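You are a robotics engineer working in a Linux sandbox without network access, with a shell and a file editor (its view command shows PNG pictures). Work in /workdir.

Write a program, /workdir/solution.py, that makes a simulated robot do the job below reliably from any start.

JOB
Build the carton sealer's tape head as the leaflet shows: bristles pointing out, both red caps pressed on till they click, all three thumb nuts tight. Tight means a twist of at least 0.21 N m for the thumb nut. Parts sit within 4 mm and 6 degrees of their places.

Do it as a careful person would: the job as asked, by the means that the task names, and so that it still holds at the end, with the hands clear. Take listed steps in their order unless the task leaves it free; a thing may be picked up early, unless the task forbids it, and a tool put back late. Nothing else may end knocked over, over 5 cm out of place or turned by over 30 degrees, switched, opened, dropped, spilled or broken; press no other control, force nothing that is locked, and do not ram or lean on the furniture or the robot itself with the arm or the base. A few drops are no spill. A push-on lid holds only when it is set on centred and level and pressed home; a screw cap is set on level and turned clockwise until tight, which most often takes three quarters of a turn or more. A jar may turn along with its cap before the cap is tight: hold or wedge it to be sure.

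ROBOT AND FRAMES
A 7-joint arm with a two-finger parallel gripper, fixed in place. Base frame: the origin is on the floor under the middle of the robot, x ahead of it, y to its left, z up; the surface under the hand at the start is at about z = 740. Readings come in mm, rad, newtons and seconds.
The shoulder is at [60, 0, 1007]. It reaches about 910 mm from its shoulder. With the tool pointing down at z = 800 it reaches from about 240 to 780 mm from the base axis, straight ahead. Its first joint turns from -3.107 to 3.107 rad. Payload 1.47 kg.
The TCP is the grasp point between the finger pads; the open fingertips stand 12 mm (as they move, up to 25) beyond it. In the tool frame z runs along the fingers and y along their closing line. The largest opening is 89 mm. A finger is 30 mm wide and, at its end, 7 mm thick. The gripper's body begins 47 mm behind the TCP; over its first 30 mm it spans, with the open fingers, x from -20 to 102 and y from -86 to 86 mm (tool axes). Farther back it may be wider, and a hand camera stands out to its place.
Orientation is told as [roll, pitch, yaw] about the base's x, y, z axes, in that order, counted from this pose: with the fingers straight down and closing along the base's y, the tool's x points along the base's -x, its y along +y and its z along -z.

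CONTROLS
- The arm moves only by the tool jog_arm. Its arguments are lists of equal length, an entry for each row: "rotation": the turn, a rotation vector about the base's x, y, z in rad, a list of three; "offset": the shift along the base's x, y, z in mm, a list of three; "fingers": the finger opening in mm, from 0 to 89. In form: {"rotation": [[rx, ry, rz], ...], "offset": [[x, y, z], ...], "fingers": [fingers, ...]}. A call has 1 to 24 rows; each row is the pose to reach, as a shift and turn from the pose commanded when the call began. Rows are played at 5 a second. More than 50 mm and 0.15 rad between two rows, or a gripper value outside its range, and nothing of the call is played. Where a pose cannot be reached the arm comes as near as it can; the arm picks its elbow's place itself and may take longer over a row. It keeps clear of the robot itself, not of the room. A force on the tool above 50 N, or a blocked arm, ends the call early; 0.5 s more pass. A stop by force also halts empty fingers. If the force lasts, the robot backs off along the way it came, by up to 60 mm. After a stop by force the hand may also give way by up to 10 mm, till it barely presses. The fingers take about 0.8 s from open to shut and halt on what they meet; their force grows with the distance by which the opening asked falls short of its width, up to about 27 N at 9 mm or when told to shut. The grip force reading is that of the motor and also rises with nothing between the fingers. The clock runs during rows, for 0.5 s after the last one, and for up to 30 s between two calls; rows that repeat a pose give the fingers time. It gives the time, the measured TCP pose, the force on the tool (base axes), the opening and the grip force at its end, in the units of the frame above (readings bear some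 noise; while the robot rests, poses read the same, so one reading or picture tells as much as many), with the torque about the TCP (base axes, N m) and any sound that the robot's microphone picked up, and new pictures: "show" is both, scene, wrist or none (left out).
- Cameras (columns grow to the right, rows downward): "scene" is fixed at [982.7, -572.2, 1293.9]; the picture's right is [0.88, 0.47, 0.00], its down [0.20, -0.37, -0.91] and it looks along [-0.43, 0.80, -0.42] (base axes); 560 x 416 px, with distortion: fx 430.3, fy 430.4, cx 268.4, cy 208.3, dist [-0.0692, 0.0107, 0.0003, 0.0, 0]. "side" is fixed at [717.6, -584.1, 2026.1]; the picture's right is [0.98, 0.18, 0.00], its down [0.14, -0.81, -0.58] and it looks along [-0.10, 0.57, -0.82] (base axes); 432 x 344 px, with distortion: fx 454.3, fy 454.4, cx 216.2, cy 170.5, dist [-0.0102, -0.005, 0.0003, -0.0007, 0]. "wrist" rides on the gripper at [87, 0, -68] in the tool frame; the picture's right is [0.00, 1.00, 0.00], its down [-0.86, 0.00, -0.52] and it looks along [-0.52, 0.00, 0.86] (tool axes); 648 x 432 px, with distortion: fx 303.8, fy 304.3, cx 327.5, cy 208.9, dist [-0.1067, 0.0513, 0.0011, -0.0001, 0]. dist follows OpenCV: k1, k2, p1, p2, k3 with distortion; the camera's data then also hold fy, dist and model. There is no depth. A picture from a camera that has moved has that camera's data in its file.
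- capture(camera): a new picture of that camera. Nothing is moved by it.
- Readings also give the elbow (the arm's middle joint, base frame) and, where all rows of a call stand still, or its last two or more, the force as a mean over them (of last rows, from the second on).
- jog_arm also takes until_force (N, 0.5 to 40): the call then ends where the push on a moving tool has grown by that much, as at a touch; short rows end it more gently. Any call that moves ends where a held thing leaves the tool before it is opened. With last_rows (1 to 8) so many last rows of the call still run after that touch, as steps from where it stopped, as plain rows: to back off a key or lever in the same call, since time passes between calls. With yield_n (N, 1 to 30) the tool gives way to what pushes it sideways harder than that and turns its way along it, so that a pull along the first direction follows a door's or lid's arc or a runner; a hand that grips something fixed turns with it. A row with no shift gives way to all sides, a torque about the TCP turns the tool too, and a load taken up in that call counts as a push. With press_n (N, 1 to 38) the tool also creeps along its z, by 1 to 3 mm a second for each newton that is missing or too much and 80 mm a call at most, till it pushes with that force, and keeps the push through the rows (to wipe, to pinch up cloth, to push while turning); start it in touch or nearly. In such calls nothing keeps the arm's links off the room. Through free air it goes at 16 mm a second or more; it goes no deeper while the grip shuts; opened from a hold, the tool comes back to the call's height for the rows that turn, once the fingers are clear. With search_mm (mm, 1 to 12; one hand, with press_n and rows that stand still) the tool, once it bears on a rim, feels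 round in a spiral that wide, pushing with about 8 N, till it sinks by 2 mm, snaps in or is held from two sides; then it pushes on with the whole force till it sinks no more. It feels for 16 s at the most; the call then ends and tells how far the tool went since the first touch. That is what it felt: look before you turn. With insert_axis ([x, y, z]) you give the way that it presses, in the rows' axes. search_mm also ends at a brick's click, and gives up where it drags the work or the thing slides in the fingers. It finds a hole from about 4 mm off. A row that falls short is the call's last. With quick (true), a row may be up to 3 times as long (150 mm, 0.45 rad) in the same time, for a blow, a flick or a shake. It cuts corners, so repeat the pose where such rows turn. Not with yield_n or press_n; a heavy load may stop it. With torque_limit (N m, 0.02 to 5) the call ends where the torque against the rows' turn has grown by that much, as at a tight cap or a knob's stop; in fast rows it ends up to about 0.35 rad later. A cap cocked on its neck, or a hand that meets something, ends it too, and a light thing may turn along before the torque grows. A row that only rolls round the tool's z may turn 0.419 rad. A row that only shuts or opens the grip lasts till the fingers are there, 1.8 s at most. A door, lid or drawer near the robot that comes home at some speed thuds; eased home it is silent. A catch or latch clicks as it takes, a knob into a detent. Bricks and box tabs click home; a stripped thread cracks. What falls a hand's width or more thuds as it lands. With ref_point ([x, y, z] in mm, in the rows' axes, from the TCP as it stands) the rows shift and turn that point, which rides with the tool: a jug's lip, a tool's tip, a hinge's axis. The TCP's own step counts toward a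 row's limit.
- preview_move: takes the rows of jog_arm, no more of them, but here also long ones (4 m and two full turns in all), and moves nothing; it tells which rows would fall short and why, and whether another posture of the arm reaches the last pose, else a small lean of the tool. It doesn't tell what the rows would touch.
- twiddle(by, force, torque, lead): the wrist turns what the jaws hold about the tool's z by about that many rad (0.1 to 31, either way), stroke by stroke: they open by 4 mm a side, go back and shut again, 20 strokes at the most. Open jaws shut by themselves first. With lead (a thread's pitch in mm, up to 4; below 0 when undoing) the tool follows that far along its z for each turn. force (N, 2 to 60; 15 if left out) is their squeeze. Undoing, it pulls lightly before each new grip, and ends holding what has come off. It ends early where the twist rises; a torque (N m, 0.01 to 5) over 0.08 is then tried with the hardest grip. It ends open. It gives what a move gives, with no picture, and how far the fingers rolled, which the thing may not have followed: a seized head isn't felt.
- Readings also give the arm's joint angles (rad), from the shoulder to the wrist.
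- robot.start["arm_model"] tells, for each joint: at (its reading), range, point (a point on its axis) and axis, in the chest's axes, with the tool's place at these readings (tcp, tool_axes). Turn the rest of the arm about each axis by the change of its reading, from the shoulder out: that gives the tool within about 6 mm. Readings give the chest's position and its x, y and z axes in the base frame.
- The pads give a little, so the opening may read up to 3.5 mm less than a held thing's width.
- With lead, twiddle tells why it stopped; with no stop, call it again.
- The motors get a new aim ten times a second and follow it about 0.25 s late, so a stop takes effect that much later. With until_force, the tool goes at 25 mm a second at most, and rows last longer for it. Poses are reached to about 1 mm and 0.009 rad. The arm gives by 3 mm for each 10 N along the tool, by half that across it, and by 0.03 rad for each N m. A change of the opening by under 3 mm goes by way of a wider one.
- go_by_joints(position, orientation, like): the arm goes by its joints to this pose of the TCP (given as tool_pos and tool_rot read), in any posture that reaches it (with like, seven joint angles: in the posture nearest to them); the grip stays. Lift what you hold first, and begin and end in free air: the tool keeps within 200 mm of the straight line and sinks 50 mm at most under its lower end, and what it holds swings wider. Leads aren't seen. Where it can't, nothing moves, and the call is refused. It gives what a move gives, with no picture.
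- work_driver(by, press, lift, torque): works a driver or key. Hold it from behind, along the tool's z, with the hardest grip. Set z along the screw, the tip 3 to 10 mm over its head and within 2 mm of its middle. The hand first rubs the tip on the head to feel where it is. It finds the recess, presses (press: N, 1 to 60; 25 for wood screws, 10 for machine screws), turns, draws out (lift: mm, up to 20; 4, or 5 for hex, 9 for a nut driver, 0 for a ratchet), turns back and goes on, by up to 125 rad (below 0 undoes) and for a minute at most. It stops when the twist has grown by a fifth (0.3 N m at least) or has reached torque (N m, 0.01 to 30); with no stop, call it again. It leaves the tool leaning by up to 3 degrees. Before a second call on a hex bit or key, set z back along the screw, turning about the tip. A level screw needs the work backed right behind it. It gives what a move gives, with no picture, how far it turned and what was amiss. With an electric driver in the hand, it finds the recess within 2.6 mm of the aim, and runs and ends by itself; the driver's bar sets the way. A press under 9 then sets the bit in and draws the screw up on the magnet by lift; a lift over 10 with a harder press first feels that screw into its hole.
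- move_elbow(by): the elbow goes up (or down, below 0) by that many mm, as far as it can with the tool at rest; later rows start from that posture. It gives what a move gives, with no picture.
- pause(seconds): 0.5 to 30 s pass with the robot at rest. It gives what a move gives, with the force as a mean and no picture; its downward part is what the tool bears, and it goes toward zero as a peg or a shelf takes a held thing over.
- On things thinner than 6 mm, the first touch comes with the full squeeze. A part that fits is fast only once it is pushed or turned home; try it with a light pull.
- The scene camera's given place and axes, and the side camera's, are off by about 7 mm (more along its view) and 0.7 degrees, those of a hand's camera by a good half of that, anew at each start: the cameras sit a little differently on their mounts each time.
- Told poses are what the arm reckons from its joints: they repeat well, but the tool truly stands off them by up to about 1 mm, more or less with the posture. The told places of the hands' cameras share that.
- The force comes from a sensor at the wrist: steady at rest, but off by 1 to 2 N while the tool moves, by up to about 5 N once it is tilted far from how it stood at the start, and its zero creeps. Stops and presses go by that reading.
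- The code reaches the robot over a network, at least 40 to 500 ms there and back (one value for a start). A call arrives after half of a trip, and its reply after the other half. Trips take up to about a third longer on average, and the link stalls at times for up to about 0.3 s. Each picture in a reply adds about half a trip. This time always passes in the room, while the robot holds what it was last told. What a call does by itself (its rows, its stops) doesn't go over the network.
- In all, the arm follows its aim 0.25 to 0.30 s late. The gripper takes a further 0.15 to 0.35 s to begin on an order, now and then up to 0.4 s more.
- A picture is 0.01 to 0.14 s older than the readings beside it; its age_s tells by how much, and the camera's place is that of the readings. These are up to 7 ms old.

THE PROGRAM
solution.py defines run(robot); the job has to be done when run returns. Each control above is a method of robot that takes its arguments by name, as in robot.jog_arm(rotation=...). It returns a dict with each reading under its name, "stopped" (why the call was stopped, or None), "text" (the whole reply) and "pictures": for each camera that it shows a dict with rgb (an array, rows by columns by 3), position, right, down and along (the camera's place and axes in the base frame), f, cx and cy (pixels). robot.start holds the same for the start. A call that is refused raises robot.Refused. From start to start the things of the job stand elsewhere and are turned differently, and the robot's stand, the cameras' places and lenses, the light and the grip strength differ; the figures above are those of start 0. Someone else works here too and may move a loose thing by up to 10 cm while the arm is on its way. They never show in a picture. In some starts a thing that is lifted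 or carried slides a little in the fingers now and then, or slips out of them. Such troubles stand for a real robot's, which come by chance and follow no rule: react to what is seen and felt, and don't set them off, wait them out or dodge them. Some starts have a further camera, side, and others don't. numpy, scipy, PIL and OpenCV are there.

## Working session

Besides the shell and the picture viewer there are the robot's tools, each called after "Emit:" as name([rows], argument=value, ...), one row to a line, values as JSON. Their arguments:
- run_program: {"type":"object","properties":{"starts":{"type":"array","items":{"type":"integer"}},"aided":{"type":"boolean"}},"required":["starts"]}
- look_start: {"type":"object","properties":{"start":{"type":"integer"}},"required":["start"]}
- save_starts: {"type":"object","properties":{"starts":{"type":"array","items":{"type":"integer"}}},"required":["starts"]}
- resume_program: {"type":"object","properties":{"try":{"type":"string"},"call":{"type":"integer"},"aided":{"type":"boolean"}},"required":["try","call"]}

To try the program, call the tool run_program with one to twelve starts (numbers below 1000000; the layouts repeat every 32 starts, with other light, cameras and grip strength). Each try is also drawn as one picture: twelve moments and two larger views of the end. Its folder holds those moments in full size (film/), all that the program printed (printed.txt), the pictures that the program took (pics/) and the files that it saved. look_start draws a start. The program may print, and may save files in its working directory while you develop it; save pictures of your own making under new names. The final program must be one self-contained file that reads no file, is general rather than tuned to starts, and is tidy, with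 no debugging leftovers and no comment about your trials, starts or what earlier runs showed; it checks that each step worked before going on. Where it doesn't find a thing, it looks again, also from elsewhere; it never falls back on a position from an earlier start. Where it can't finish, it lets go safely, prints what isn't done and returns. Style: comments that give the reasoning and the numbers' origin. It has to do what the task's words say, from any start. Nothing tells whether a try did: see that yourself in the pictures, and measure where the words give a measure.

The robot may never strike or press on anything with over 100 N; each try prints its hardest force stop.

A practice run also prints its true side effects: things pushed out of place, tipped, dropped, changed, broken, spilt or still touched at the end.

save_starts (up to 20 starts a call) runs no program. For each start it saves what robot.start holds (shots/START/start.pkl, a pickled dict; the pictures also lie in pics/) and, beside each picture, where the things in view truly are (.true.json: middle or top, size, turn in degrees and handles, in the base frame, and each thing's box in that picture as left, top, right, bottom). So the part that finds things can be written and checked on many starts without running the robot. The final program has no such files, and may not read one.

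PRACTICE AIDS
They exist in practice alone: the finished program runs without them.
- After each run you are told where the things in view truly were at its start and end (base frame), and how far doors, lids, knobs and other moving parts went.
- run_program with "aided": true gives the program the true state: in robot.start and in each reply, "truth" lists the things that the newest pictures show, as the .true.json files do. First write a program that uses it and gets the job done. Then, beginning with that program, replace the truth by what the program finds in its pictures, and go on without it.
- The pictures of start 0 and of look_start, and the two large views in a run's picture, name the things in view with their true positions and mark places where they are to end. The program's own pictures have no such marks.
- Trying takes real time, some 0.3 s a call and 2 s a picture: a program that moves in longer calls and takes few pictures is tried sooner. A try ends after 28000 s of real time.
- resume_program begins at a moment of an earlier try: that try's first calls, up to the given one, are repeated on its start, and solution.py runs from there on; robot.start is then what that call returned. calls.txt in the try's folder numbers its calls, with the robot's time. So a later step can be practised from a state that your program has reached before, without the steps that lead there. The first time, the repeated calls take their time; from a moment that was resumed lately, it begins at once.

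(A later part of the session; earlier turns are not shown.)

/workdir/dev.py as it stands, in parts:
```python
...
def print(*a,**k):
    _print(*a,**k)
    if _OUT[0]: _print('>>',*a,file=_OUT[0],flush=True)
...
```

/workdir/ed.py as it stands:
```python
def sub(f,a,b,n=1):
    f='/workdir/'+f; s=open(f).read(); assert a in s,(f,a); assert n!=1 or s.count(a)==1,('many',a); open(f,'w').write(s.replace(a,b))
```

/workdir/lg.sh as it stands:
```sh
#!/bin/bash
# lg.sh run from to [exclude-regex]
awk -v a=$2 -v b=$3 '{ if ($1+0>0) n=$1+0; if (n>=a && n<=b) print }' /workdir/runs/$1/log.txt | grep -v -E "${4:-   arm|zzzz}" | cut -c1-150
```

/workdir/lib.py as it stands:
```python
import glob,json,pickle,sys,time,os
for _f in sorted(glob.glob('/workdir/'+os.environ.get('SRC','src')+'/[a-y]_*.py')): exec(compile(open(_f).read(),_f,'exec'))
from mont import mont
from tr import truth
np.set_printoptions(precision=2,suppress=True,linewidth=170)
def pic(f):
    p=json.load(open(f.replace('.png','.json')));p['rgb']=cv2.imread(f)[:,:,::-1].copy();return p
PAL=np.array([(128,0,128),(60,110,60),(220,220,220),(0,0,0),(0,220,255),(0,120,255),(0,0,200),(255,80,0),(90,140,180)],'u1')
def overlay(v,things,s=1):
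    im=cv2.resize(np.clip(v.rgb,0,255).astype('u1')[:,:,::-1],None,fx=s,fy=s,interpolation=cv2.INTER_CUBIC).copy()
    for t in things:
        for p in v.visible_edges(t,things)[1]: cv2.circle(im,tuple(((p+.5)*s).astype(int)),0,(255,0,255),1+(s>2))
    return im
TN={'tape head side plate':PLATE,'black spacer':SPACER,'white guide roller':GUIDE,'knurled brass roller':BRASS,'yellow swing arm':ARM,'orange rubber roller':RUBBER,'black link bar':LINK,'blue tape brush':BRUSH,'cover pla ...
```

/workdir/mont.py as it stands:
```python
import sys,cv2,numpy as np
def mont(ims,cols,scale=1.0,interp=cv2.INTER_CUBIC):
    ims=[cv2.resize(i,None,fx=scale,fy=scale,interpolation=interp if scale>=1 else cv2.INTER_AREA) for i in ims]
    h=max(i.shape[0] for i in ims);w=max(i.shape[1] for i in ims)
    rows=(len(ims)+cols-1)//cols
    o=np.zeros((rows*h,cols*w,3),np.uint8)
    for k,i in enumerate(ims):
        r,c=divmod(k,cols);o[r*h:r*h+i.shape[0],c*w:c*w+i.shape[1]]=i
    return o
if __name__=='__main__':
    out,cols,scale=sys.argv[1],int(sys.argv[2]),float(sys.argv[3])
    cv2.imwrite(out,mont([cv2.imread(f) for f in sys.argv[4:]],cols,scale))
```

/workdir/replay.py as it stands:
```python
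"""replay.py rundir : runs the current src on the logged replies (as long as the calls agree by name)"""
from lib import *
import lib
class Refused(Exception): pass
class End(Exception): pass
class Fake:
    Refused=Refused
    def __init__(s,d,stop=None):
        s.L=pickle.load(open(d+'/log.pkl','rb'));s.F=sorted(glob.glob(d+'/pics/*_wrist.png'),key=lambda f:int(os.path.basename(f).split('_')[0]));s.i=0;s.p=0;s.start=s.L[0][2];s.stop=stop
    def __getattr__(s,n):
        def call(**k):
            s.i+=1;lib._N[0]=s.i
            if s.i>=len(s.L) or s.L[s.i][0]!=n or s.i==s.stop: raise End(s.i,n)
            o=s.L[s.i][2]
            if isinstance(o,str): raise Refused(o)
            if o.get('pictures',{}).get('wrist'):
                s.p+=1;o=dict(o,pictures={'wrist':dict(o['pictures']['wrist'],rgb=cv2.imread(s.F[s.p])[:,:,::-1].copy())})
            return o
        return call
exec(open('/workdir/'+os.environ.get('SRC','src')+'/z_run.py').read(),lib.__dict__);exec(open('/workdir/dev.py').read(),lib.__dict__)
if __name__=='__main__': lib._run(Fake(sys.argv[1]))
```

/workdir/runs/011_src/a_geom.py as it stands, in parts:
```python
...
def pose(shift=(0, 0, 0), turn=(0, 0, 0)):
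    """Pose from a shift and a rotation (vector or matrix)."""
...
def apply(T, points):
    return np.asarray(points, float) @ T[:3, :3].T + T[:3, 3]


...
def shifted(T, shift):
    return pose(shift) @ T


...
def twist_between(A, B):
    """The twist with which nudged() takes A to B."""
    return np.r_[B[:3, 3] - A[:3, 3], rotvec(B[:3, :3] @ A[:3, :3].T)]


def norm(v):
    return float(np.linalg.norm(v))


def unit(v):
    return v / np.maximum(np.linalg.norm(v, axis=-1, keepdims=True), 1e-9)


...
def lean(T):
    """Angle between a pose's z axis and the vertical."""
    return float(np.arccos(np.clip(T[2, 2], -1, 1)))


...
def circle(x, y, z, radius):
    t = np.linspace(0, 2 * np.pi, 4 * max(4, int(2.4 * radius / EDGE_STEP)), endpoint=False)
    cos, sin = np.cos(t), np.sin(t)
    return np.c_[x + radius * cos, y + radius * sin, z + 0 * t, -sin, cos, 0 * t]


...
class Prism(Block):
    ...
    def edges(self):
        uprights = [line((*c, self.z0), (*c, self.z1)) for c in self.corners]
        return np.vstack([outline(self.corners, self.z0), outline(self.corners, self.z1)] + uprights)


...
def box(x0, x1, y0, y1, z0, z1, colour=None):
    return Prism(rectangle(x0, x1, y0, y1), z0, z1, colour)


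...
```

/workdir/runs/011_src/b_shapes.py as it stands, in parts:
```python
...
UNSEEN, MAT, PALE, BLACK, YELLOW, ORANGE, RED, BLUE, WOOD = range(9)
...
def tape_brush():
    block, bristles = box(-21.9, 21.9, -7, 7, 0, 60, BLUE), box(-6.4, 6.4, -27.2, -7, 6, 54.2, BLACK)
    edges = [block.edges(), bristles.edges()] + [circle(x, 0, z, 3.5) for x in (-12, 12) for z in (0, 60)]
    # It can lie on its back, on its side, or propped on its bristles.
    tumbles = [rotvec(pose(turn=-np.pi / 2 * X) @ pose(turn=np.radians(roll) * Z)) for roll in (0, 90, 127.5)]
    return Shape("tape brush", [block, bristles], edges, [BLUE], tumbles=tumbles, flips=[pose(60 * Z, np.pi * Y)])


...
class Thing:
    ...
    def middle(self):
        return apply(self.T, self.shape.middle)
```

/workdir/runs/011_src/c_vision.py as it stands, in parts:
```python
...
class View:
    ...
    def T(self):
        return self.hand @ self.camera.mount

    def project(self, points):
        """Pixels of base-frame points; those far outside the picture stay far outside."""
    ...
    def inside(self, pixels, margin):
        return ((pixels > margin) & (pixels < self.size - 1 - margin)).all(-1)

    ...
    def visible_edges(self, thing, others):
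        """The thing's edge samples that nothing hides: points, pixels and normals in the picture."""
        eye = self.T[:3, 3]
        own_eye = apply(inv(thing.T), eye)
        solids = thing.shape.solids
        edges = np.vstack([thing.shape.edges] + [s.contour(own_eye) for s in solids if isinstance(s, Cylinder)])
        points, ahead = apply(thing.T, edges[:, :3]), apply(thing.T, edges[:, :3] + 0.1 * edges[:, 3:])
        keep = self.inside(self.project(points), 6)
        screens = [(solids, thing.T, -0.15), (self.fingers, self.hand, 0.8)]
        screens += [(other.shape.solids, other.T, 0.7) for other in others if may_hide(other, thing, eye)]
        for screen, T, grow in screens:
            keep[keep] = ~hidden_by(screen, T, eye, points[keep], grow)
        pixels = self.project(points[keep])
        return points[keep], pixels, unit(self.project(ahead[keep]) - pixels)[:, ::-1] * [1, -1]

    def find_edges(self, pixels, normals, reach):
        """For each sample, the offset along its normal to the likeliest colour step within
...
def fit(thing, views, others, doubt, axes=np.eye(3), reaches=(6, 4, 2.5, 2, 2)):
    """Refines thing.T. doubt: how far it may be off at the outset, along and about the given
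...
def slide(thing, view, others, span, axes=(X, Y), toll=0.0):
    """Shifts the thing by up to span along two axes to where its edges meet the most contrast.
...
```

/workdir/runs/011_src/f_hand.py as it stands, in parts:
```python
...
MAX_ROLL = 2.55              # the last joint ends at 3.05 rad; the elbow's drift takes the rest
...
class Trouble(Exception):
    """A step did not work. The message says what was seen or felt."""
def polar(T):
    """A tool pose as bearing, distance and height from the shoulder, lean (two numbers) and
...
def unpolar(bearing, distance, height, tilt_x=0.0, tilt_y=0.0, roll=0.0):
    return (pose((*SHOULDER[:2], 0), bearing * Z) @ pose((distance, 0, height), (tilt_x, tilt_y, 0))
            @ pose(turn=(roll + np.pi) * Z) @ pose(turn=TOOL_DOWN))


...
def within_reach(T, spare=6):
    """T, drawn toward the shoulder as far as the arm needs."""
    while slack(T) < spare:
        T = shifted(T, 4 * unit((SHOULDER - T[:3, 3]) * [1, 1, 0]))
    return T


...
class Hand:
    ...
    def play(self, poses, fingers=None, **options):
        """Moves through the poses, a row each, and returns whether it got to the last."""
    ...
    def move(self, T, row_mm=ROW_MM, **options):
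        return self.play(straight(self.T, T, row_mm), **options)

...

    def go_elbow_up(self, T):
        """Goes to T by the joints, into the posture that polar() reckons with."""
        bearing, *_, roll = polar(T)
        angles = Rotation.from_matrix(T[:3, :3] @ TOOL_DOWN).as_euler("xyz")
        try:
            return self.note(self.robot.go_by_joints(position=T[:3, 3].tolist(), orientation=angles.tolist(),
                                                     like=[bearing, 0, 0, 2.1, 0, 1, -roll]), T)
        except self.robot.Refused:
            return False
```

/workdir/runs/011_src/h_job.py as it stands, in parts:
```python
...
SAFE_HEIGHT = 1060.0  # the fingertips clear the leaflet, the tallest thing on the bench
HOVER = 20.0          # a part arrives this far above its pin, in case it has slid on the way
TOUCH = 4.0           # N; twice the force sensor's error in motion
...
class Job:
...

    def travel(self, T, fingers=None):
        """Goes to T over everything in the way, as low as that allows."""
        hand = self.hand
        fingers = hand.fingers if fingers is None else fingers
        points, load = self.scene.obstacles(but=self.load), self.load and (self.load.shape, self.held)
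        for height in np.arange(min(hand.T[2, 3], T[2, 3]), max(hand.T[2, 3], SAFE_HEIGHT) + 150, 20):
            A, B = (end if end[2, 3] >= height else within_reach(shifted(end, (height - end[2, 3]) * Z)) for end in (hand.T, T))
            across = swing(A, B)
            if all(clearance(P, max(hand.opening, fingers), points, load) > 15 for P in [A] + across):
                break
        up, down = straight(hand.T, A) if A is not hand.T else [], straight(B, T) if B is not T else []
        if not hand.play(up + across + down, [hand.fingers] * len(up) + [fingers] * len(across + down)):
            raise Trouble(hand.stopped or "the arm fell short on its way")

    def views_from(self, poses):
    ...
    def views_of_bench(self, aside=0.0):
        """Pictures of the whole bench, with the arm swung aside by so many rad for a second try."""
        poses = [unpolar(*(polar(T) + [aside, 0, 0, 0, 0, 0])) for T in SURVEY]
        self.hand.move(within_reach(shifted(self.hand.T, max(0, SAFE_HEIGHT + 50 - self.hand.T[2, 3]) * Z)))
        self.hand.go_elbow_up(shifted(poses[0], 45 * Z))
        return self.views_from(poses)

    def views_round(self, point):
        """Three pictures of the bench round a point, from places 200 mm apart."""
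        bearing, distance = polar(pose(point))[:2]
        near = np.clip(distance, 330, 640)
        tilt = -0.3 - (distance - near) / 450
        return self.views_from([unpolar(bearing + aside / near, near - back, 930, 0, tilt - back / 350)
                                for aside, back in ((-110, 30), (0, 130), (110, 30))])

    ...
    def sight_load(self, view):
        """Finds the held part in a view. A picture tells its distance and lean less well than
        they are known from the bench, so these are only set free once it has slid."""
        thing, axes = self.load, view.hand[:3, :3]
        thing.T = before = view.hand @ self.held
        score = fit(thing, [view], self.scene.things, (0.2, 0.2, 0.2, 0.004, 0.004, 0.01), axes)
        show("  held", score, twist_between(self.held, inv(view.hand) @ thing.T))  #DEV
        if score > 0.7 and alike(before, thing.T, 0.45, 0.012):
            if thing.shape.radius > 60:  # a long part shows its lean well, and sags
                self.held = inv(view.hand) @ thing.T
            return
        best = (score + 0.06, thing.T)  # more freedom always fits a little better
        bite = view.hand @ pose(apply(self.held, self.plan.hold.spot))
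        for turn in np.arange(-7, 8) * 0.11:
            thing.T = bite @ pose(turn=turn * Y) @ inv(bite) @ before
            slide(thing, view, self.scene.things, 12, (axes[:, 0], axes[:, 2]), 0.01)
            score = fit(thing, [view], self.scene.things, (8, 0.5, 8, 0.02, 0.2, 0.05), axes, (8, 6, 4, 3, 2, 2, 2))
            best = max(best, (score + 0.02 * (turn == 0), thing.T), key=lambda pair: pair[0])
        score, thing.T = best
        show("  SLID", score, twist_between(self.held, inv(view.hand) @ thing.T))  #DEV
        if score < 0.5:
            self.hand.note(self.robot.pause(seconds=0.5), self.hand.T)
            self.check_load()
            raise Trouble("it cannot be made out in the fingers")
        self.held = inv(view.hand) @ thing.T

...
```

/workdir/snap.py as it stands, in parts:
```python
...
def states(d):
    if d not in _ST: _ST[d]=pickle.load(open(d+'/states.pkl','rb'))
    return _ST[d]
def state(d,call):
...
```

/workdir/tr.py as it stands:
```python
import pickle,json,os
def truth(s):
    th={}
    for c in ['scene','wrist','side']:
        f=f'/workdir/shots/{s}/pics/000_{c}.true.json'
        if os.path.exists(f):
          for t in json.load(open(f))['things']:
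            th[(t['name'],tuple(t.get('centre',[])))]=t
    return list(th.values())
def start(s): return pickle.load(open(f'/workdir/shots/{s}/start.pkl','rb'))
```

```bash
cd /workdir
python3 - <<'E'
from ed import sub
sub('src/f_hand.py','''    def go_elbow_up(self, T):''','''    def twisted(self):
        """Whether the upper arm has twisted, as it does bit by bit in rows until the first joint
        runs into its end, or the last joint is near its end."""
        joints = self.reply["joint angles"]
        return abs(joints[2]) > 0.6 or abs(joints[6]) > MAX_ROLL + 0.1

    def go_elbow_up(self, T):''')
sub('src/h_job.py','''    def travel(self, T, fingers=None):
        """Goes to T over everything in the way, as low as that allows."""
        hand = self.hand
        fingers = hand.fingers if fingers is None else fingers
        points,''','''    def untwist(self, T):
        """Rises clear of everything and goes by the joints to a plain posture high above T."""
        hand = self.hand
        bearing, distance, *_, roll = polar(T)
        hand.move(within_reach(shifted(hand.T, max(0, SWING_HEIGHT - hand.T[2, 3]) * Z)))
        if not hand.stopped:
            any(hand.go_elbow_up(unpolar(bearing, np.clip(distance, 400, 560), SWING_HEIGHT, roll=turn)) for turn in (roll, 0))
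        if hand.stopped:
            raise Trouble(hand.stopped)

    def travel(self, T, fingers=None):
        """Goes to T, by way of a fresh posture where the arm needs one."""
        if self.hand.twisted() and not self.load or not self.cross_over(T, fingers):
            self.untwist(T)
            if not self.cross_over(T, fingers):
                raise Trouble("the arm fell short on its way")

    def cross_over(self, T, fingers):
        """Goes to T over everything in the way, as low as that allows. Returns whether it got there."""
        hand = self.hand
        fingers = hand.fingers if fingers is None else fingers
        points,''')
sub('src/h_job.py','''        if not hand.play(up + across + down, [hand.fingers] * len(up) + [fingers] * len(across + down)):
            raise Trouble(hand.stopped or "the arm fell short on its way")
''','''        arrived = hand.play(up + across + down, [hand.fingers] * len(up) + [fingers] * len(across + down))
        if hand.stopped:
            raise Trouble(hand.stopped)
        return arrived
''')
sub('src/h_job.py','''        self.hand.move(within_reach(shifted(self.hand.T, max(0, SAFE_HEIGHT + 50 - self.hand.T[2, 3]) * Z)))
        self.hand.go_elbow_up(shifted(poses[0], 45 * Z))
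''','''        self.untwist(poses[0])
''')
sub('src/h_job.py','near = np.clip(distance, 330, 640)','near = np.clip(distance, 480, 640)  # any nearer, the elbow would fold to its end')
sub('src/h_job.py','''HOVER = 20.0 ''','''SWING_HEIGHT = SAFE_HEIGHT + 50  # going by the joints, the tool may sink by 50 mm
HOVER = 20.0 ''')
E
./lg.sh 011_start0 66 83 '   arm|plate'; python3 pv.py v/a.png 2 runs/011_start0 77 81
```

```text
 66   held 0.97 [-0.0 -0.0 -0.0 -0 0 1]
 66  error [-0.3 0.2 -15.9 3 5 -1]
 68   held 0.97 [-0.0 -0.0 -0.0 -0 0 -0]
 68  error [-0.0 -0.4 0.4 -5 -1 -2]
 69 entry True -5.00 [0.3 -0.1 -0.2]
 70 down 5.00 [-0.2 0 -0.7] 
 73 seated True 1.00 [0.3 0.2 0.4 2 2 2]
 73 == tape brush 169
 75 close look True [-0.6 -0.3 -0.0 0 0 15]
 75 plan True [-0.0 506.5 803.0 0 -0 -1135] [0.7 639.8 811.6 -2 0 -111] 61.80 30.00 11.42
 77 shut 44.10 43.80 26.20 [-0.1 -0.2 -0.1]
 78 gripped 0.75 [-0.4 0.4 -0.3 3 6 -4]
 81   held 0.50 [0.0 0.0 0.2 -0 -5 -3]
 81   SLID 0.79 [-34.0 0.0 -14.8 3 -766 -1]
 81 TROUBLE [0.7 639.1 862.6 2 -4 -109] 187.30
>> tape brush: it has slid too far in the fingers
```

View /workdir/v/a.png

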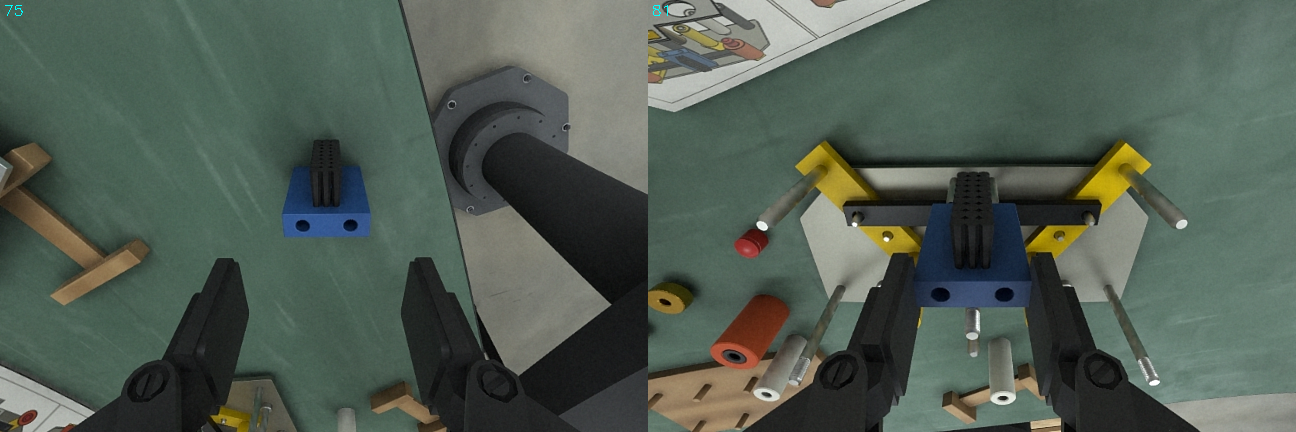

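```bash
cd /workdir && export OMP_NUM_THREADS=1 OPENBLAS_NUM_THREADS=1; (for s in 1 5 12 13 16 19 23 30; do echo $s; done | xargs -P 2 -I{} sh -c 'SRC=runs/011_src python3 snap.py runs/011_start{}' > /tmp/snap.log 2>&1 &) ; grep -B1 SLID runs/011_start*/log.txt | grep -v '^--' | sed 's/runs.011_//; s/.log.txt//' | paste - - | awk '{$1=$1};1' | cut -c1-170 | head -90
```

```text
start0- 81 held 0.50 [0.0 0.0 0.2 -0 -5 -3] start0: 81 SLID 0.79 [-34.0 0.0 -14.8 3 -766 -1]
start1- 85 held 0.68 [0.0 0.0 0.1 -0 3 -1] start1: 85 SLID 0.74 [0.0 0.0 0.1 -0 3 -1]
start1-292 held 0.52 [-0.6 0.1 0.1 13 -17 8] start1:292 SLID 1.01 [-1.4 0.2 1.3 -3 -56 3]
start13-205 held 0.43 [0.1 0.1 0.1 0 -2 0] start13:205 SLID 0.98 [0.3 0.0 4.8 5 5 -0]
start13-307 held 0.16 [-0.3 0.2 0.0 4 -0 -7] start13:307 SLID 1.00 [-9.4 0.7 5.6 -19 -233 -6]
start14- 82 held 0.66 [0.1 0.0 0.1 0 0 1] start14: 82 SLID 0.72 [0.1 0.0 0.1 0 0 1]
start14- 84 held 0.68 [-0.0 -0.0 0.0 0 0 1] start14: 84 SLID 0.74 [-0.0 -0.0 0.0 0 0 1]
start16- 82 held 0.69 [-0.0 -0.0 0.1 1 2 0] start16: 82 SLID 0.75 [-0.0 -0.0 0.1 1 2 0]
start16-124 held 0.29 [-0.1 0.1 -0.1 -0 1 -0] start16:124 SLID 0.97 [-0.2 0.3 8.9 -6 -1 -0]
start19- 84 held 0.63 [-0.1 -0.0 -0.1 -0 4 -4] start19: 84 SLID 1.01 [1.2 0.1 1.5 -2 54 -8]
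start19-221 held 0.59 [-0.1 0.1 -0.0 0 0 0] start19:221 SLID 0.96 [-1.8 0.2 2.6 -3 -20 -1]
start4- 51 held 0.73 [0.1 -0.1 0.1 1 2 20] start4: 51 SLID 0.92 [0.6 -0.1 0.3 -2 19 27]
start5-144 held 0.75 [0.1 0.1 0.5 3 -5 -0] start5:144 SLID 0.97 [-0.9 0.1 1.8 5 -23 1]
start5-251 held 0.51 [0.0 -0.1 0.0 -0 1 -0] start5:251 SLID 0.98 [-0.4 -0.2 2.9 3 1 0]
start5-281 held 0.18 [-0.3 0.1 -0.1 -1 0 2] start5:281 SLID 0.99 [-11.4 0.2 4.2 -9 -240 -15]
```

```bash
cd /workdir && export OMP_NUM_THREADS=1 OPENBLAS_NUM_THREADS=1; cat >> lib.py <<'E'
def overlay2(v,t,things,s=4,pad=25,gain=1.5):
    P,px,n=v.visible_edges(t,things);off,sl=v.find_edges(px,n,2) if len(px) else ([],[])
    q=v.project(apply(t.T,t.shape.hull));lo=np.maximum(q.min(0)-pad,0).astype(int);hi=(q.max(0)+pad).astype(int)
    im=cv2.resize(np.clip(v.rgb[lo[1]:hi[1],lo[0]:hi[0]]*gain,0,255).astype('u1')[:,:,::-1],None,fx=s,fy=s,interpolation=cv2.INTER_CUBIC).copy()
    for p,o,k in zip(px,off,sl): cv2.circle(im,tuple(((p-lo+.5)*s).astype(int)),1,(0,255,0) if k>3 and abs(o)<1 else (0,0,255) if k>3 else (0,255,255),-1)
    return im
E
cat > /tmp/t.py <<'E'
import sys;sys.path.insert(0,'/workdir')
from snap import *
O=[]
for d,c in (('011_start0',78),('011_start0',81),('011_start14',82)):
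    j,V=state('runs/'+d,c if c!=78 else 81);v=V[c];t=j.load;t.T=v.hand@j.held
    O.append(cv2.resize(overlay2(v,t,j.scene.things),(600,700)))
cv2.imwrite('v/a.png',np.hstack(O))
E
python3 /tmp/t.py
```

```text
(no output)
```

View /workdir/v/a.png

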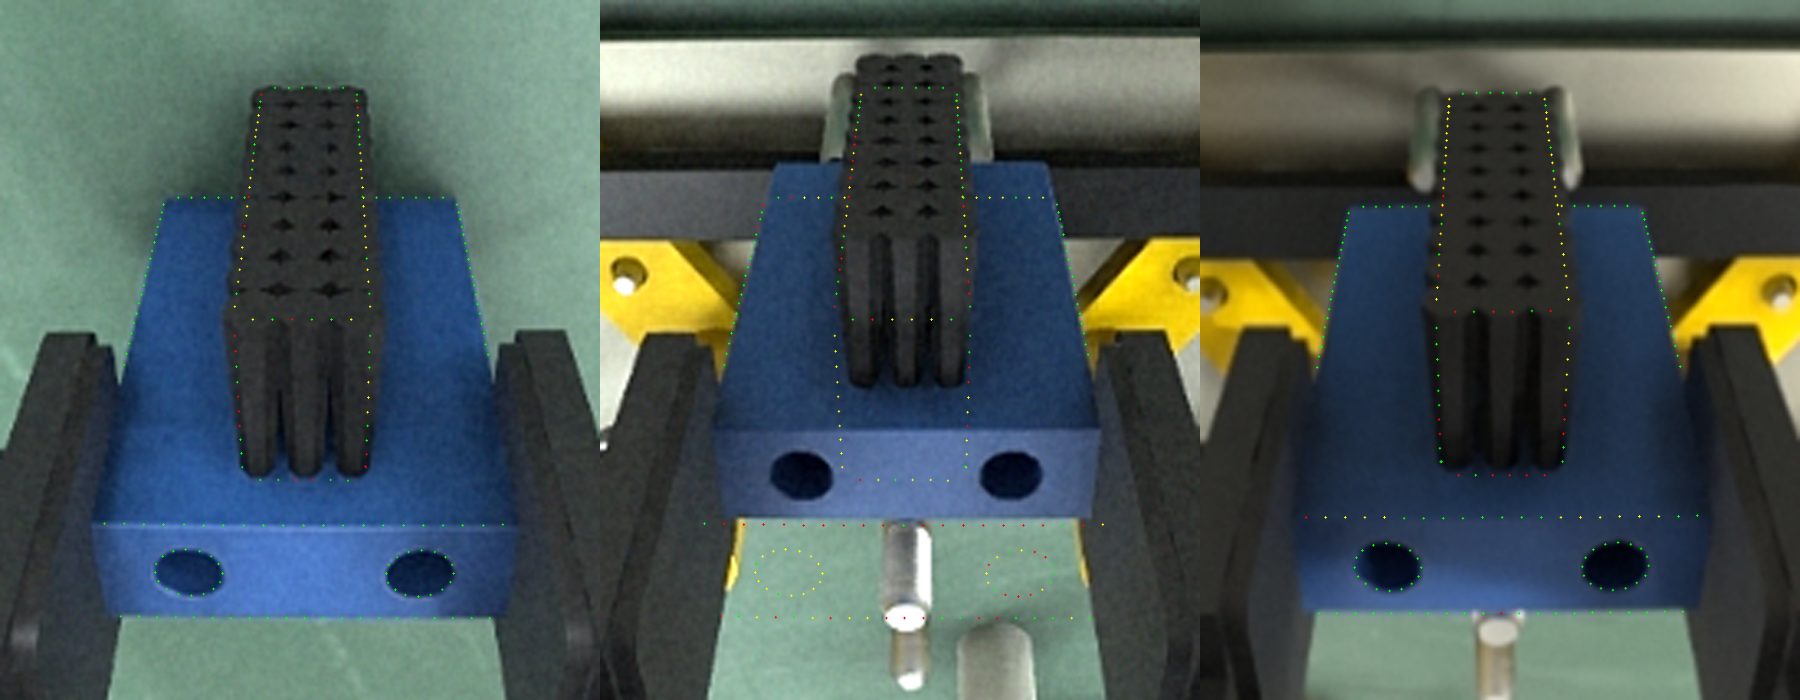

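```bash
cd /workdir && export OMP_NUM_THREADS=1 OPENBLAS_NUM_THREADS=1; python3 - <<'E'
from ed import sub
sub('src/b_shapes.py','''    block, bristles = box(-21.9, 21.9, -7, 7, 0, 60, BLUE), box(-6.4, 6.4, -27.2, -7, 6, 54.2, BLACK)
''','''    block = box(-21.9, 21.9, -7, 7, 0, 60, BLUE)
    bristles = Prism([(-7.25, -27.2), (7.25, -27.2), (6.3, -7), (-6.3, -7)], 6, 54, BLACK)
''')
E
cat > /tmp/t.py <<'E'
import sys;sys.path.insert(0,'/workdir')
from snap import *
O=[]
j,V=state('runs/011_start0',81);view=V[81];thing=j.load;self=j;axes=view.hand[:3,:3];before=view.hand@j.held
bite = view.hand @ pose(apply(self.held, self.plan.hold.spot))
for turn in np.arange(-7, 8) * 0.11:
    thing.T = bite @ pose(turn=turn * Y) @ inv(bite) @ before;T0=thing.T
    slide(thing, view, self.scene.things, 12, (axes[:, 0], axes[:, 2]), 0.01);T1=thing.T
    score = fit(thing, [view], self.scene.things, (8, 0.5, 8, 0.02, 0.2, 0.05), axes, (8, 6, 4, 3, 2, 2, 2))
    print(round(turn,2),axes.T@(T1-T0)[:3,3],round(score,2),len(view.visible_edges(thing,[])[0]),twist_between(self.held@pose(self.plan.hold.spot), inv(view.hand) @ thing.T@pose(self.plan.hold.spot)))
E
python3 /tmp/t.py
```

```text
-0.77 [0. 0. 0.] 0.83 224 [-0.54  0.31  0.58  0.01 -0.77  0.  ]
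-0.66 [-0.  -0.   1.1] 0.49 165 [-0.9   0.28  1.68  0.01 -0.71  0.  ]
-0.55 [9.83 0.   1.09] 0.46 226 [ 8.92  0.02  2.3   0.   -0.51  0.01]
-0.44 [ 9.71 -0.    1.08] 0.47 220 [ 7.7  -0.1   4.59 -0.01 -0.36  0.  ]
-0.33 [ 8.52 -0.    3.19] 0.55 221 [ 8.25  0.09  4.6  -0.   -0.3  -0.  ]
-0.22 [5.25 0.   4.2 ] 0.66 218 [ 4.11  0.13  5.67  0.01 -0.16  0.  ]
-0.11 [ 4.13 -0.    7.23] 0.84 225 [-0.26  0.06 12.92 -0.   -0.02 -0.01]
0.0 [ 2.03 -0.   11.17] 0.8 225 [-0.18  0.07 13.22 -0.    0.01 -0.01]
0.11 [ 2.99 -0.   10.96] 0.67 222 [ 3.13  0.07 10.66  0.01  0.07  0.  ]
0.22 [ 1.95 -0.   11.72] 0.55 224 [ 0.53 -0.07 12.85  0.01  0.18  0.01]
0.33 [-3.83 -0.    0.96] 0.5 210 [-4.22 -0.32  1.69 -0.    0.33  0.01]
0.44 [-2.81  0.    0.94] 0.44 209 [-3.8  -0.21  1.96 -0.    0.46  0.02]
0.55 [-0.92 -0.   11.92] 0.46 220 [-1.39  0.45 12.85 -0.    0.55 -0.01]
0.66 [2.69 0.   8.07] 0.47 214 [ 2.41 -0.16  8.22 -0.    0.69  0.  ]
0.77 [-2.63 -0.    6.14] 0.53 142 [-1.52  0.65  4.04  0.01  0.74 -0.01]
```

```bash
cd /workdir && export OMP_NUM_THREADS=1 OPENBLAS_NUM_THREADS=1; cat >> /tmp/t.py <<'E'
    if round(turn,2) in(-.77,-.11): O.append(cv2.resize(overlay2(view,thing,j.scene.things,pad=45),(700,800)))
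cv2.imwrite('v/a.png',np.hstack(O))
E
python3 /tmp/t.py >/dev/null
```

```text
(no output)
```

View /workdir/v/a.png

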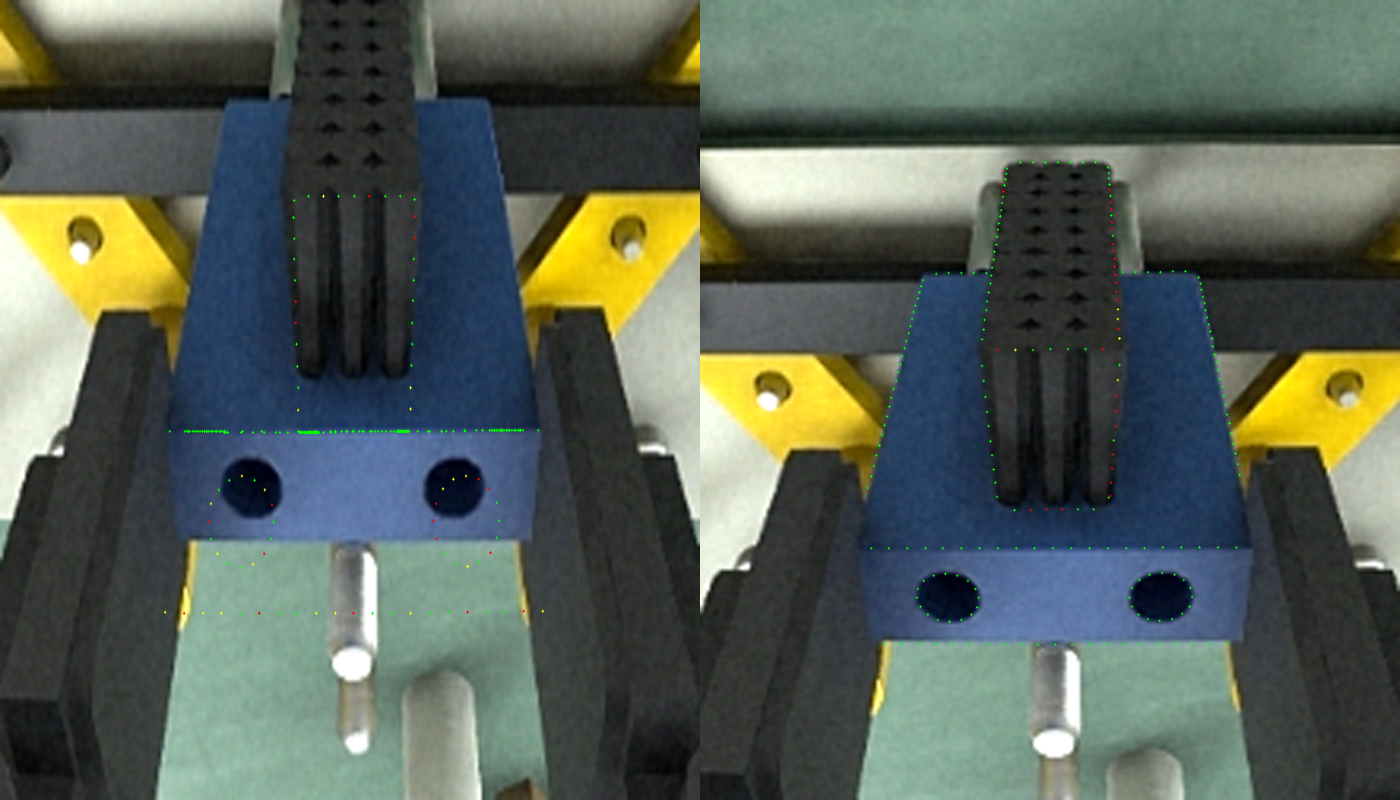

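```bash
cd /workdir && export OMP_NUM_THREADS=1 OPENBLAS_NUM_THREADS=1; python3 - <<'E'
from ed import sub
sub('src/b_shapes.py','(-7.25, -27.2), (7.25, -27.2)','(-7.1, -27.2), (7.1, -27.2)')
sub('src/c_vision.py','''        keep = self.inside(self.project(points), 6)
''','''        # An edge seen end-on gives fewer samples, or they would all vote for the same few pixels.
        broadside = np.linalg.norm(np.cross(edges[:, 3:], unit(edges[:, :3] - own_eye)), axis=1)
        keep = np.diff(np.cumsum(np.minimum(2 * broadside, 1)).astype(int), prepend=0) > 0
        keep &= self.inside(self.project(points), 6)
''')
sub('src/h_job.py','''slide(thing, view, self.scene.things, 12, (axes[:, 0], axes[:, 2]), 0.01)''','''slide(thing, view, self.scene.things, 17, (axes[:, 0], axes[:, 2]), 0.007)''')
sub('src/h_job.py','''(score + 0.02 * (turn == 0), thing.T)''','''(score - 0.1 * abs(turn), thing.T)''')
E
sed -i 's/things, 12, (axes\[:, 0\], axes\[:, 2\]), 0.01/things, 17, (axes[:, 0], axes[:, 2]), 0.007/' /tmp/t.py; python3 /tmp/t.py; ./lg.sh 011_start14 300 357 '   arm|plate'; python3 pv.py v/a.png 3 '160,60,490,330,1.6' runs/011_start14 310 312 314 316 319 322
```

```text
-0.77 [0. 0. 0.] 0.73 149 [-0.41  0.31  0.44  0.01 -0.77  0.  ]
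-0.66 [-2.21 -0.    9.93] 0.55 138 [-3.06 -0.2  11.07 -0.   -0.67 -0.  ]
-0.55 [-3.28 -0.   12.01] 0.45 153 [-3.92 -0.1  13.11 -0.   -0.55 -0.  ]
-0.44 [ 7.55 -0.    3.24] 0.41 160 [ 6.37  0.34  5.33  0.   -0.42  0.01]
-0.33 [ 8.52 -0.    3.19] 0.5 175 [ 8.43  0.16  4.34  0.   -0.31 -0.  ]
-0.22 [4.2  0.   5.25] 0.6 198 [ 4.05  0.1   5.74  0.   -0.16 -0.  ]
-0.11 [ 3.1  -0.    8.26] 0.76 220 [-0.42  0.03 13.12 -0.   -0.02 -0.01]
0.0 [ 1.02 -0.   12.18] 0.82 222 [-0.57  0.01 13.32 -0.   -0.01 -0.02]
0.11 [ 4.98 -0.    8.97] 0.61 218 [4.78 0.06 9.18 0.01 0.09 0.  ]
0.22 [-2.93 -0.   15.63] 0.59 225 [-1.35  0.11 14.37  0.    0.18  0.  ]
0.33 [-3.83 -0.    0.96] 0.51 205 [-4.16 -0.31  1.65  0.    0.33  0.01]
0.44 [2.81 0.   9.37] 0.44 210 [ 1.22  0.12 11.    0.    0.49 -0.  ]
0.55 [-1.83  0.   12.83] 0.48 209 [-1.41  0.43 12.88 -0.    0.55 -0.01]
0.66 [-2.69 -0.   12.55] 0.59 203 [-5.76  0.26 15.29 -0.    0.71 -0.01]
0.77 [-6.14  0.   15.78] 0.59 203 [-6.1   0.25 15.58  0.    0.72 -0.01]
301 close look True [0.1 -0.6 -0.0 0 -0 -0]
301 plan True [1.0 693.7 770.8 0 -0 -524] [0.4 507.8 845.7 0 -0 -524] 47.20 30.00 4.38
303 shut 28.90 29.20 27.90 [-0.2 0.4 0.7]
304 gripped 0.99 [-0.4 -0.4 0.2 0 2 0]
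306 SOUND heard thud
306 TROUBLE [0.7 583.3 899.8 -1 3 -523] 947.70
>> thumb nut: stopped in row 12: the held thing left the tool; the commanded pose is now the measured one
314   found: [('thumb n', 489, 544, 742, 0.89)]
316 close look True [-0.3 0.2 -0.0 -0 0 -0]
316 plan True [0.9 693.0 765.8 0 -0 -262] [0.4 507.8 845.7 0 -0 -262] 47.20 25.80 4.37
318 shut 29.60 29.20 28.60 [-0.5 0.3 1.0]
319 gripped 0.88 [-0.0 0.3 -0.0 1 -0 -0]
322   held 0.89 [-0.0 -0.0 0.1 0 1 0]
322  error [1.3 0.7 -16.3 4 -1 6]
324   held 0.89 [-0.1 -0.1 0.1 -0 1 0]
324  error [0.3 -0.0 -0.2 -5 2 -2]
325 entry True -5.00 [-0.5 0.5 0.2]
326 down 9.55 [-0.7 0.4 0.7] stopped in row 4: the force on the tool 
327 twiddle [-0.9 0.7 9.4 -15 2 -4] 18.85 
328 twiddle [-1.3 0.2 10.2 -10 1 -22] 15.71 
329 twiddle [-1.5 0.0 9.9 -1 3 -29] 15.71 
330 twiddle [-0.2 0.7 10.2 -5 -8 -31] 15.71 
331 twiddle [-0.6 0.9 10.7 -12 -6 -32] 15.71 
332 twiddle [-0.7 1.7 8.3 -11 -2 -33] 6.28 the grip shut on nothing
334 seated False 0.86 [0.3 0.0 -2.1 -1 -2 -0]
334 TROUBLE [0.4 508.1 904.9 -12 2 -300] 1353.20
>> thumb nut: it has not come tight
343 close look True [-0.0 0.3 -0.0 -0 -0 -0]
343 plan True [0.4 509.9 843.5 0 -0 0] [0.4 509.4 845.6 0 -0 0] 47.20 4.03 4.43
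345 shut 29.60 29.20 28.40 [-0.4 0.2 1.2]
346 gripped 0.53 [0.3 -0.0 -0.3 1 -2 0]
347 down -1.50 [-0.2 0.4 0.9] 
348 twiddle [-0.9 0.8 -2.3 -12 -2 -92] 19.20 
349 twiddle [-0.5 0.2 -2.7 -6 8 -101] 15.71 
350 twiddle [-0.8 0.7 -2.4 6 -1 -100] 15.71 
351 twiddle [-0.7 1.0 -1.9 2 -7 -115] 15.71 
352 twiddle [-0.4 1.1 -2.0 -6 -12 -121] 15.71 
353 twiddle [-1.1 1.2 -1.8 -14 -2 47] 15.53 
354 twiddle [-1.0 1.7 -0.7 -19 10 47] 15.71 
355 twiddle [-0.5 0.8 1.8 -8 11 40] 15.71 
357 seated True 0.40 [0.3 0.0 -0.7 -1 -1 -0]
```

View /workdir/v/a.png

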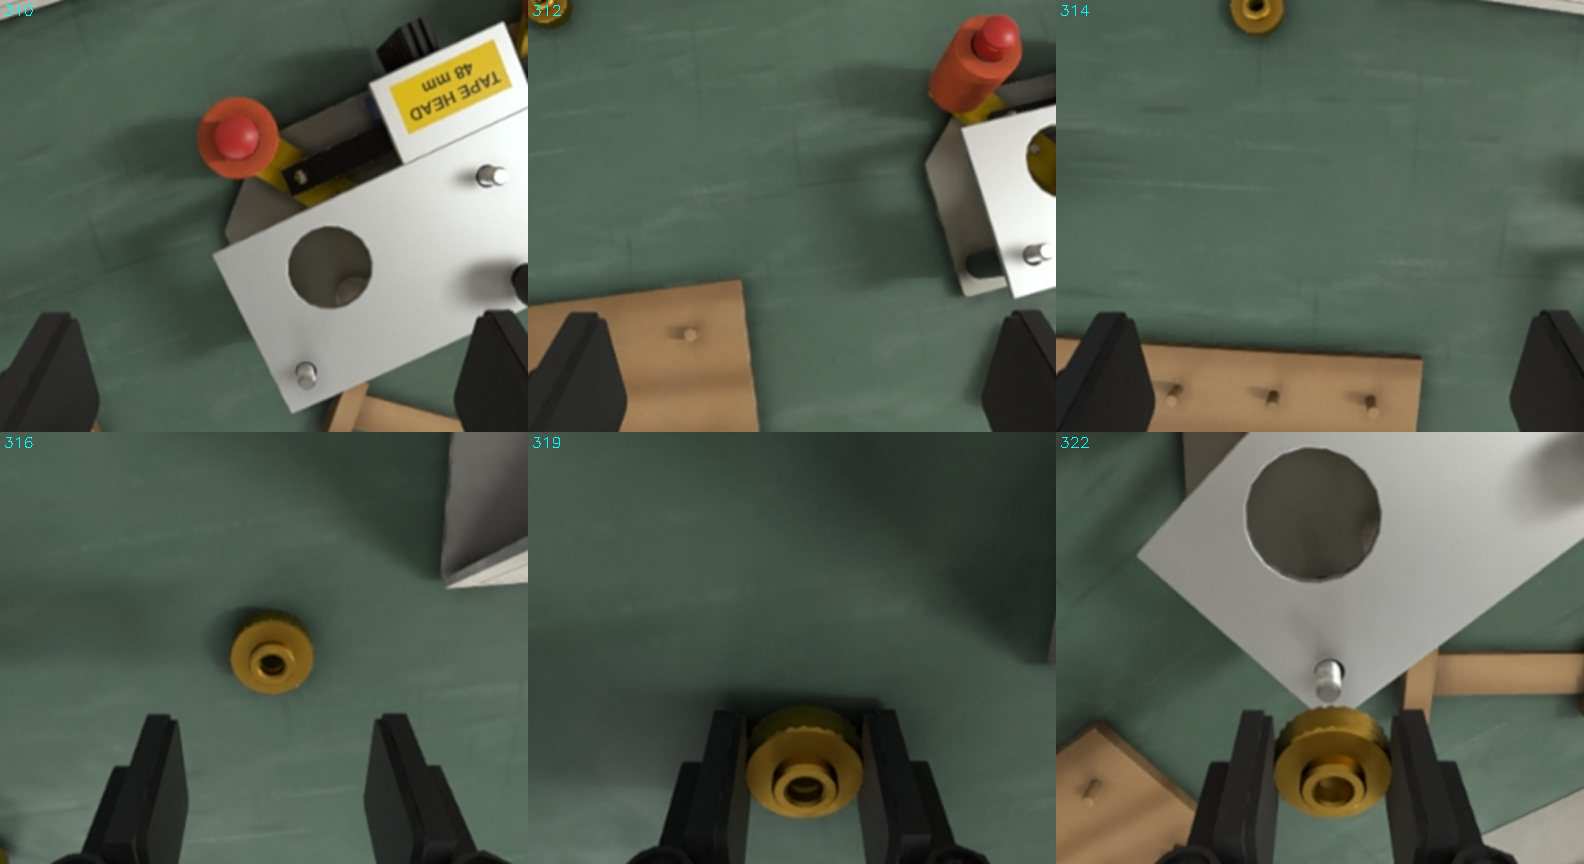

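```bash
cd /workdir && export OMP_NUM_THREADS=1 OPENBLAS_NUM_THREADS=1; ./lg.sh 011_start26 158 182 '   arm|plate|held|error'; cat > /tmp/t.py <<'E'
import sys;sys.path.insert(0,'/workdir')
from snap import *
d='runs/011_start26';print([k for k in states(d) if k>155])
j,V=state(d,175 if 175 in states(d) else max(states(d)))
for t in j.scene.things:
    if not t.mounted: print(t.shape.name,t.middle.round(),round(lean(t.T),2))
ks=[k for k in states(d) if k>160][-4:]
cv2.imwrite('v/a.png',mont([overlay(V[k],j.scene.things) for k in ks],2))
E
python3 /tmp/t.py; ls runs/011_start*/states.pkl
```

```text
158 gripped 0.88 [-0.3 -0.1 -0.1 -3 5 0]
164 entry True -5.00 [-0.2 -0.2 -0.2]
165 down 0.76 [-1.3 -0.4 4.3] 
168 seated True 0.95 [1.1 -0.4 1.3 0 2 0]
168 == orange roller 334
168 TROUBLE [-0.5 518.2 855.4 2 -4 518] 334.30
>> orange roller: the fingers cannot get at it
175 TROUBLE [-0.3 487.8 930.0 -4 -383 -6] 372.20
>> orange roller: the fingers cannot get at it
182 TROUBLE [-0.0 439.2 930.3 1 -385 -1] 409.40
>> orange roller: the fingers cannot get at it
[158, 161, 163, 168, 171, 173, 175]
leaflet [ 813. -130.  875.] 0.0
bin [824. 409. 801.] 0.0
cover plate [ 553. -420.  770.] 0.01
peg board [420. 201. 756.] 0.0
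red cap [566.  97. 748.] 0.0
red cap [548.  45. 748.] 0.0
orange roller [534. 126. 758.] 1.57
thumb nut [597. 253. 747.] 0.0
thumb nut [434.  49. 747.] 0.0
thumb nut [311. 267. 747.] 0.0
brass roller [308.  83. 767.] 0.0
white roller [521.  93. 767.] 0.0
white roller [332. 352. 767.] 0.0
black spacer [448. 252. 780.] 0.0
black spacer [601. 299. 771.] 0.0
black spacer [566. 341. 771.] 0.0
runs/011_start0/states.pkl
runs/011_start13/states.pkl
runs/011_start14/states.pkl
runs/011_start26/states.pkl
runs/011_start4/states.pkl
```

View /workdir/v/a.png

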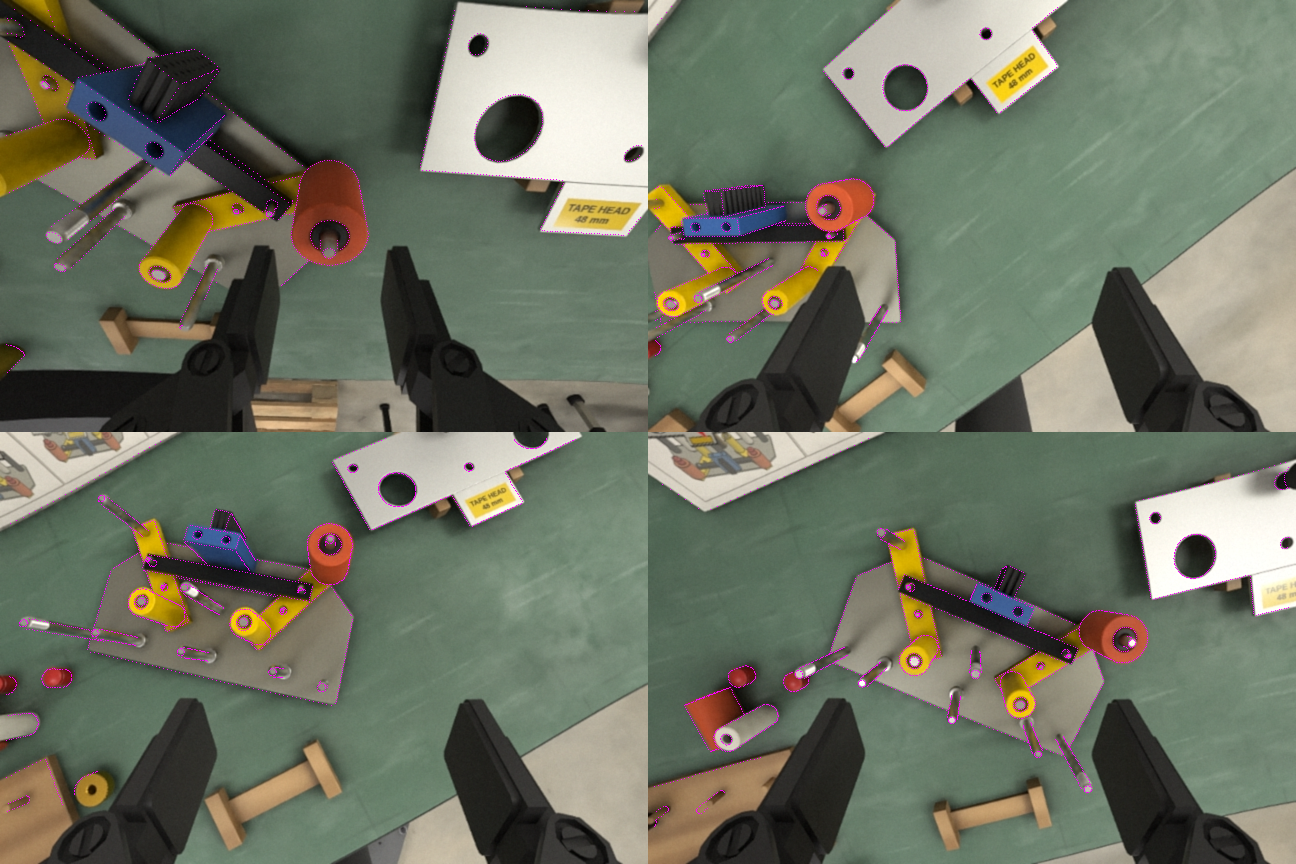

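```bash
cd /workdir && cat t_plan.py; cat /tmp/snap.log; ls runs/011_start*/states.pkl; pgrep -fa snap.py | head
```

```text
"""t_plan.py [-v] starts... : plans the whole job on true layouts"""
from replay import *
show=lib.show
def layout(s):
    class R: start=dict(tool_pos=[500,0,1000],tool_rot=[0,0,3.14],opening=89,ft_force=[0,0,0],stopped=None)
    j=Job(R);S=j.scene
    for t in truth(s):
        sh=TN[t['name']];T=pose(turn=np.radians(t['yaw'])*Z)
        if sh in TUBES and t['tilt']>45: T=T@pose(turn=np.pi/2*Y)
        T=shifted(T,np.array(t['centre'])-apply(T,sh.middle))
        low=apply(T,sh.hull)[:,2].min()-BENCH-(1.1 if sh in TUBES and t['tilt']<45 else 0)
        T=shifted(T,(min((0,9,16),key=lambda l:abs(l-low))-low)*Z)
        S.things.append(Thing(sh,T))
    j.plate=S.all(PLATE)[0];j.plate.mounted=True
    b=polar(j.plate.T)[0];u=np.array([np.cos(b),np.sin(b)]);rel=MAP-SHOULDER[:2]
    S.top[:]=(rel@u>230)&(rel@u<1000)&(abs(rel@[-u[1],u[0]])<640);S.mat[:]=S.top
    rng=np.random.default_rng(s)
    for g in INVENTORY:
        for sh in S.missing(g):
            while sh not in FIXTURES:
                T=pose((*unpolar(b+rng.uniform(-.7,.7),rng.uniform(300,820),0)[:2,3],BENCH))
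                if np.linalg.norm(S.obstacles()[:,:2]-T[:2,3],axis=1).min()>sh.radius+10: S.things.append(Thing(sh,T));break
    return j
if __name__=='__main__':
  for s in [int(a) for a in sys.argv[1:] if a!='-v']:
    j=layout(s);out=[];t00=time.time()
    for seat in SEATS:
        for n in range(5):
            t0=time.time()
            try: t,p,ok=j.choose(seat)
            except Trouble as e:
                t=j.scene.loose(seat.shape)[0];out.append(f'{seat.shape.name}: {e} {polar(t.T)[:2].round(1)}');break
            P=j.scene.obstacles(t)
            if '-v' in sys.argv: show(seat.shape.name,ok,time.time()-t0,polar(p.pick),polar(p.put),p.opening-p.hold.width,clearance(p.pick,p.opening,P),clearance(shifted(p.put,drop_of(t.shape)*Z),p.hold.width+LET_GO,P))
            j.hand.T=p.put
            if ok:
                tl=np.degrees(np.pi-lean(p.put))
                if n or tl>5: out.append(f'{seat.shape.name.split()[0]}+{n}/{tl:.0f}')
                break
            t.T=p.goal
        else: out.append(f'LOOP {seat.shape.name} r={polar(j.goals(seat)[0])[1]:.0f}')
        t.T=j.goals(seat)[0];t.mounted=True
        if t.shape is ARM: j.arms.append(t)
    print(s,round(time.time()-t00),'caps/nuts r',[round(polar(j.goals(x)[0])[1]) for x in SEATS if x.shape in (CAP,NUT)],out,flush=True)
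runs/011_start0/states.pkl
runs/011_start13/states.pkl
runs/011_start14/states.pkl
runs/011_start26/states.pkl
runs/011_start4/states.pkl
4360 xargs -P 2 -I{} sh -c SRC=runs/011_src python3 snap.py runs/011_start{}
```

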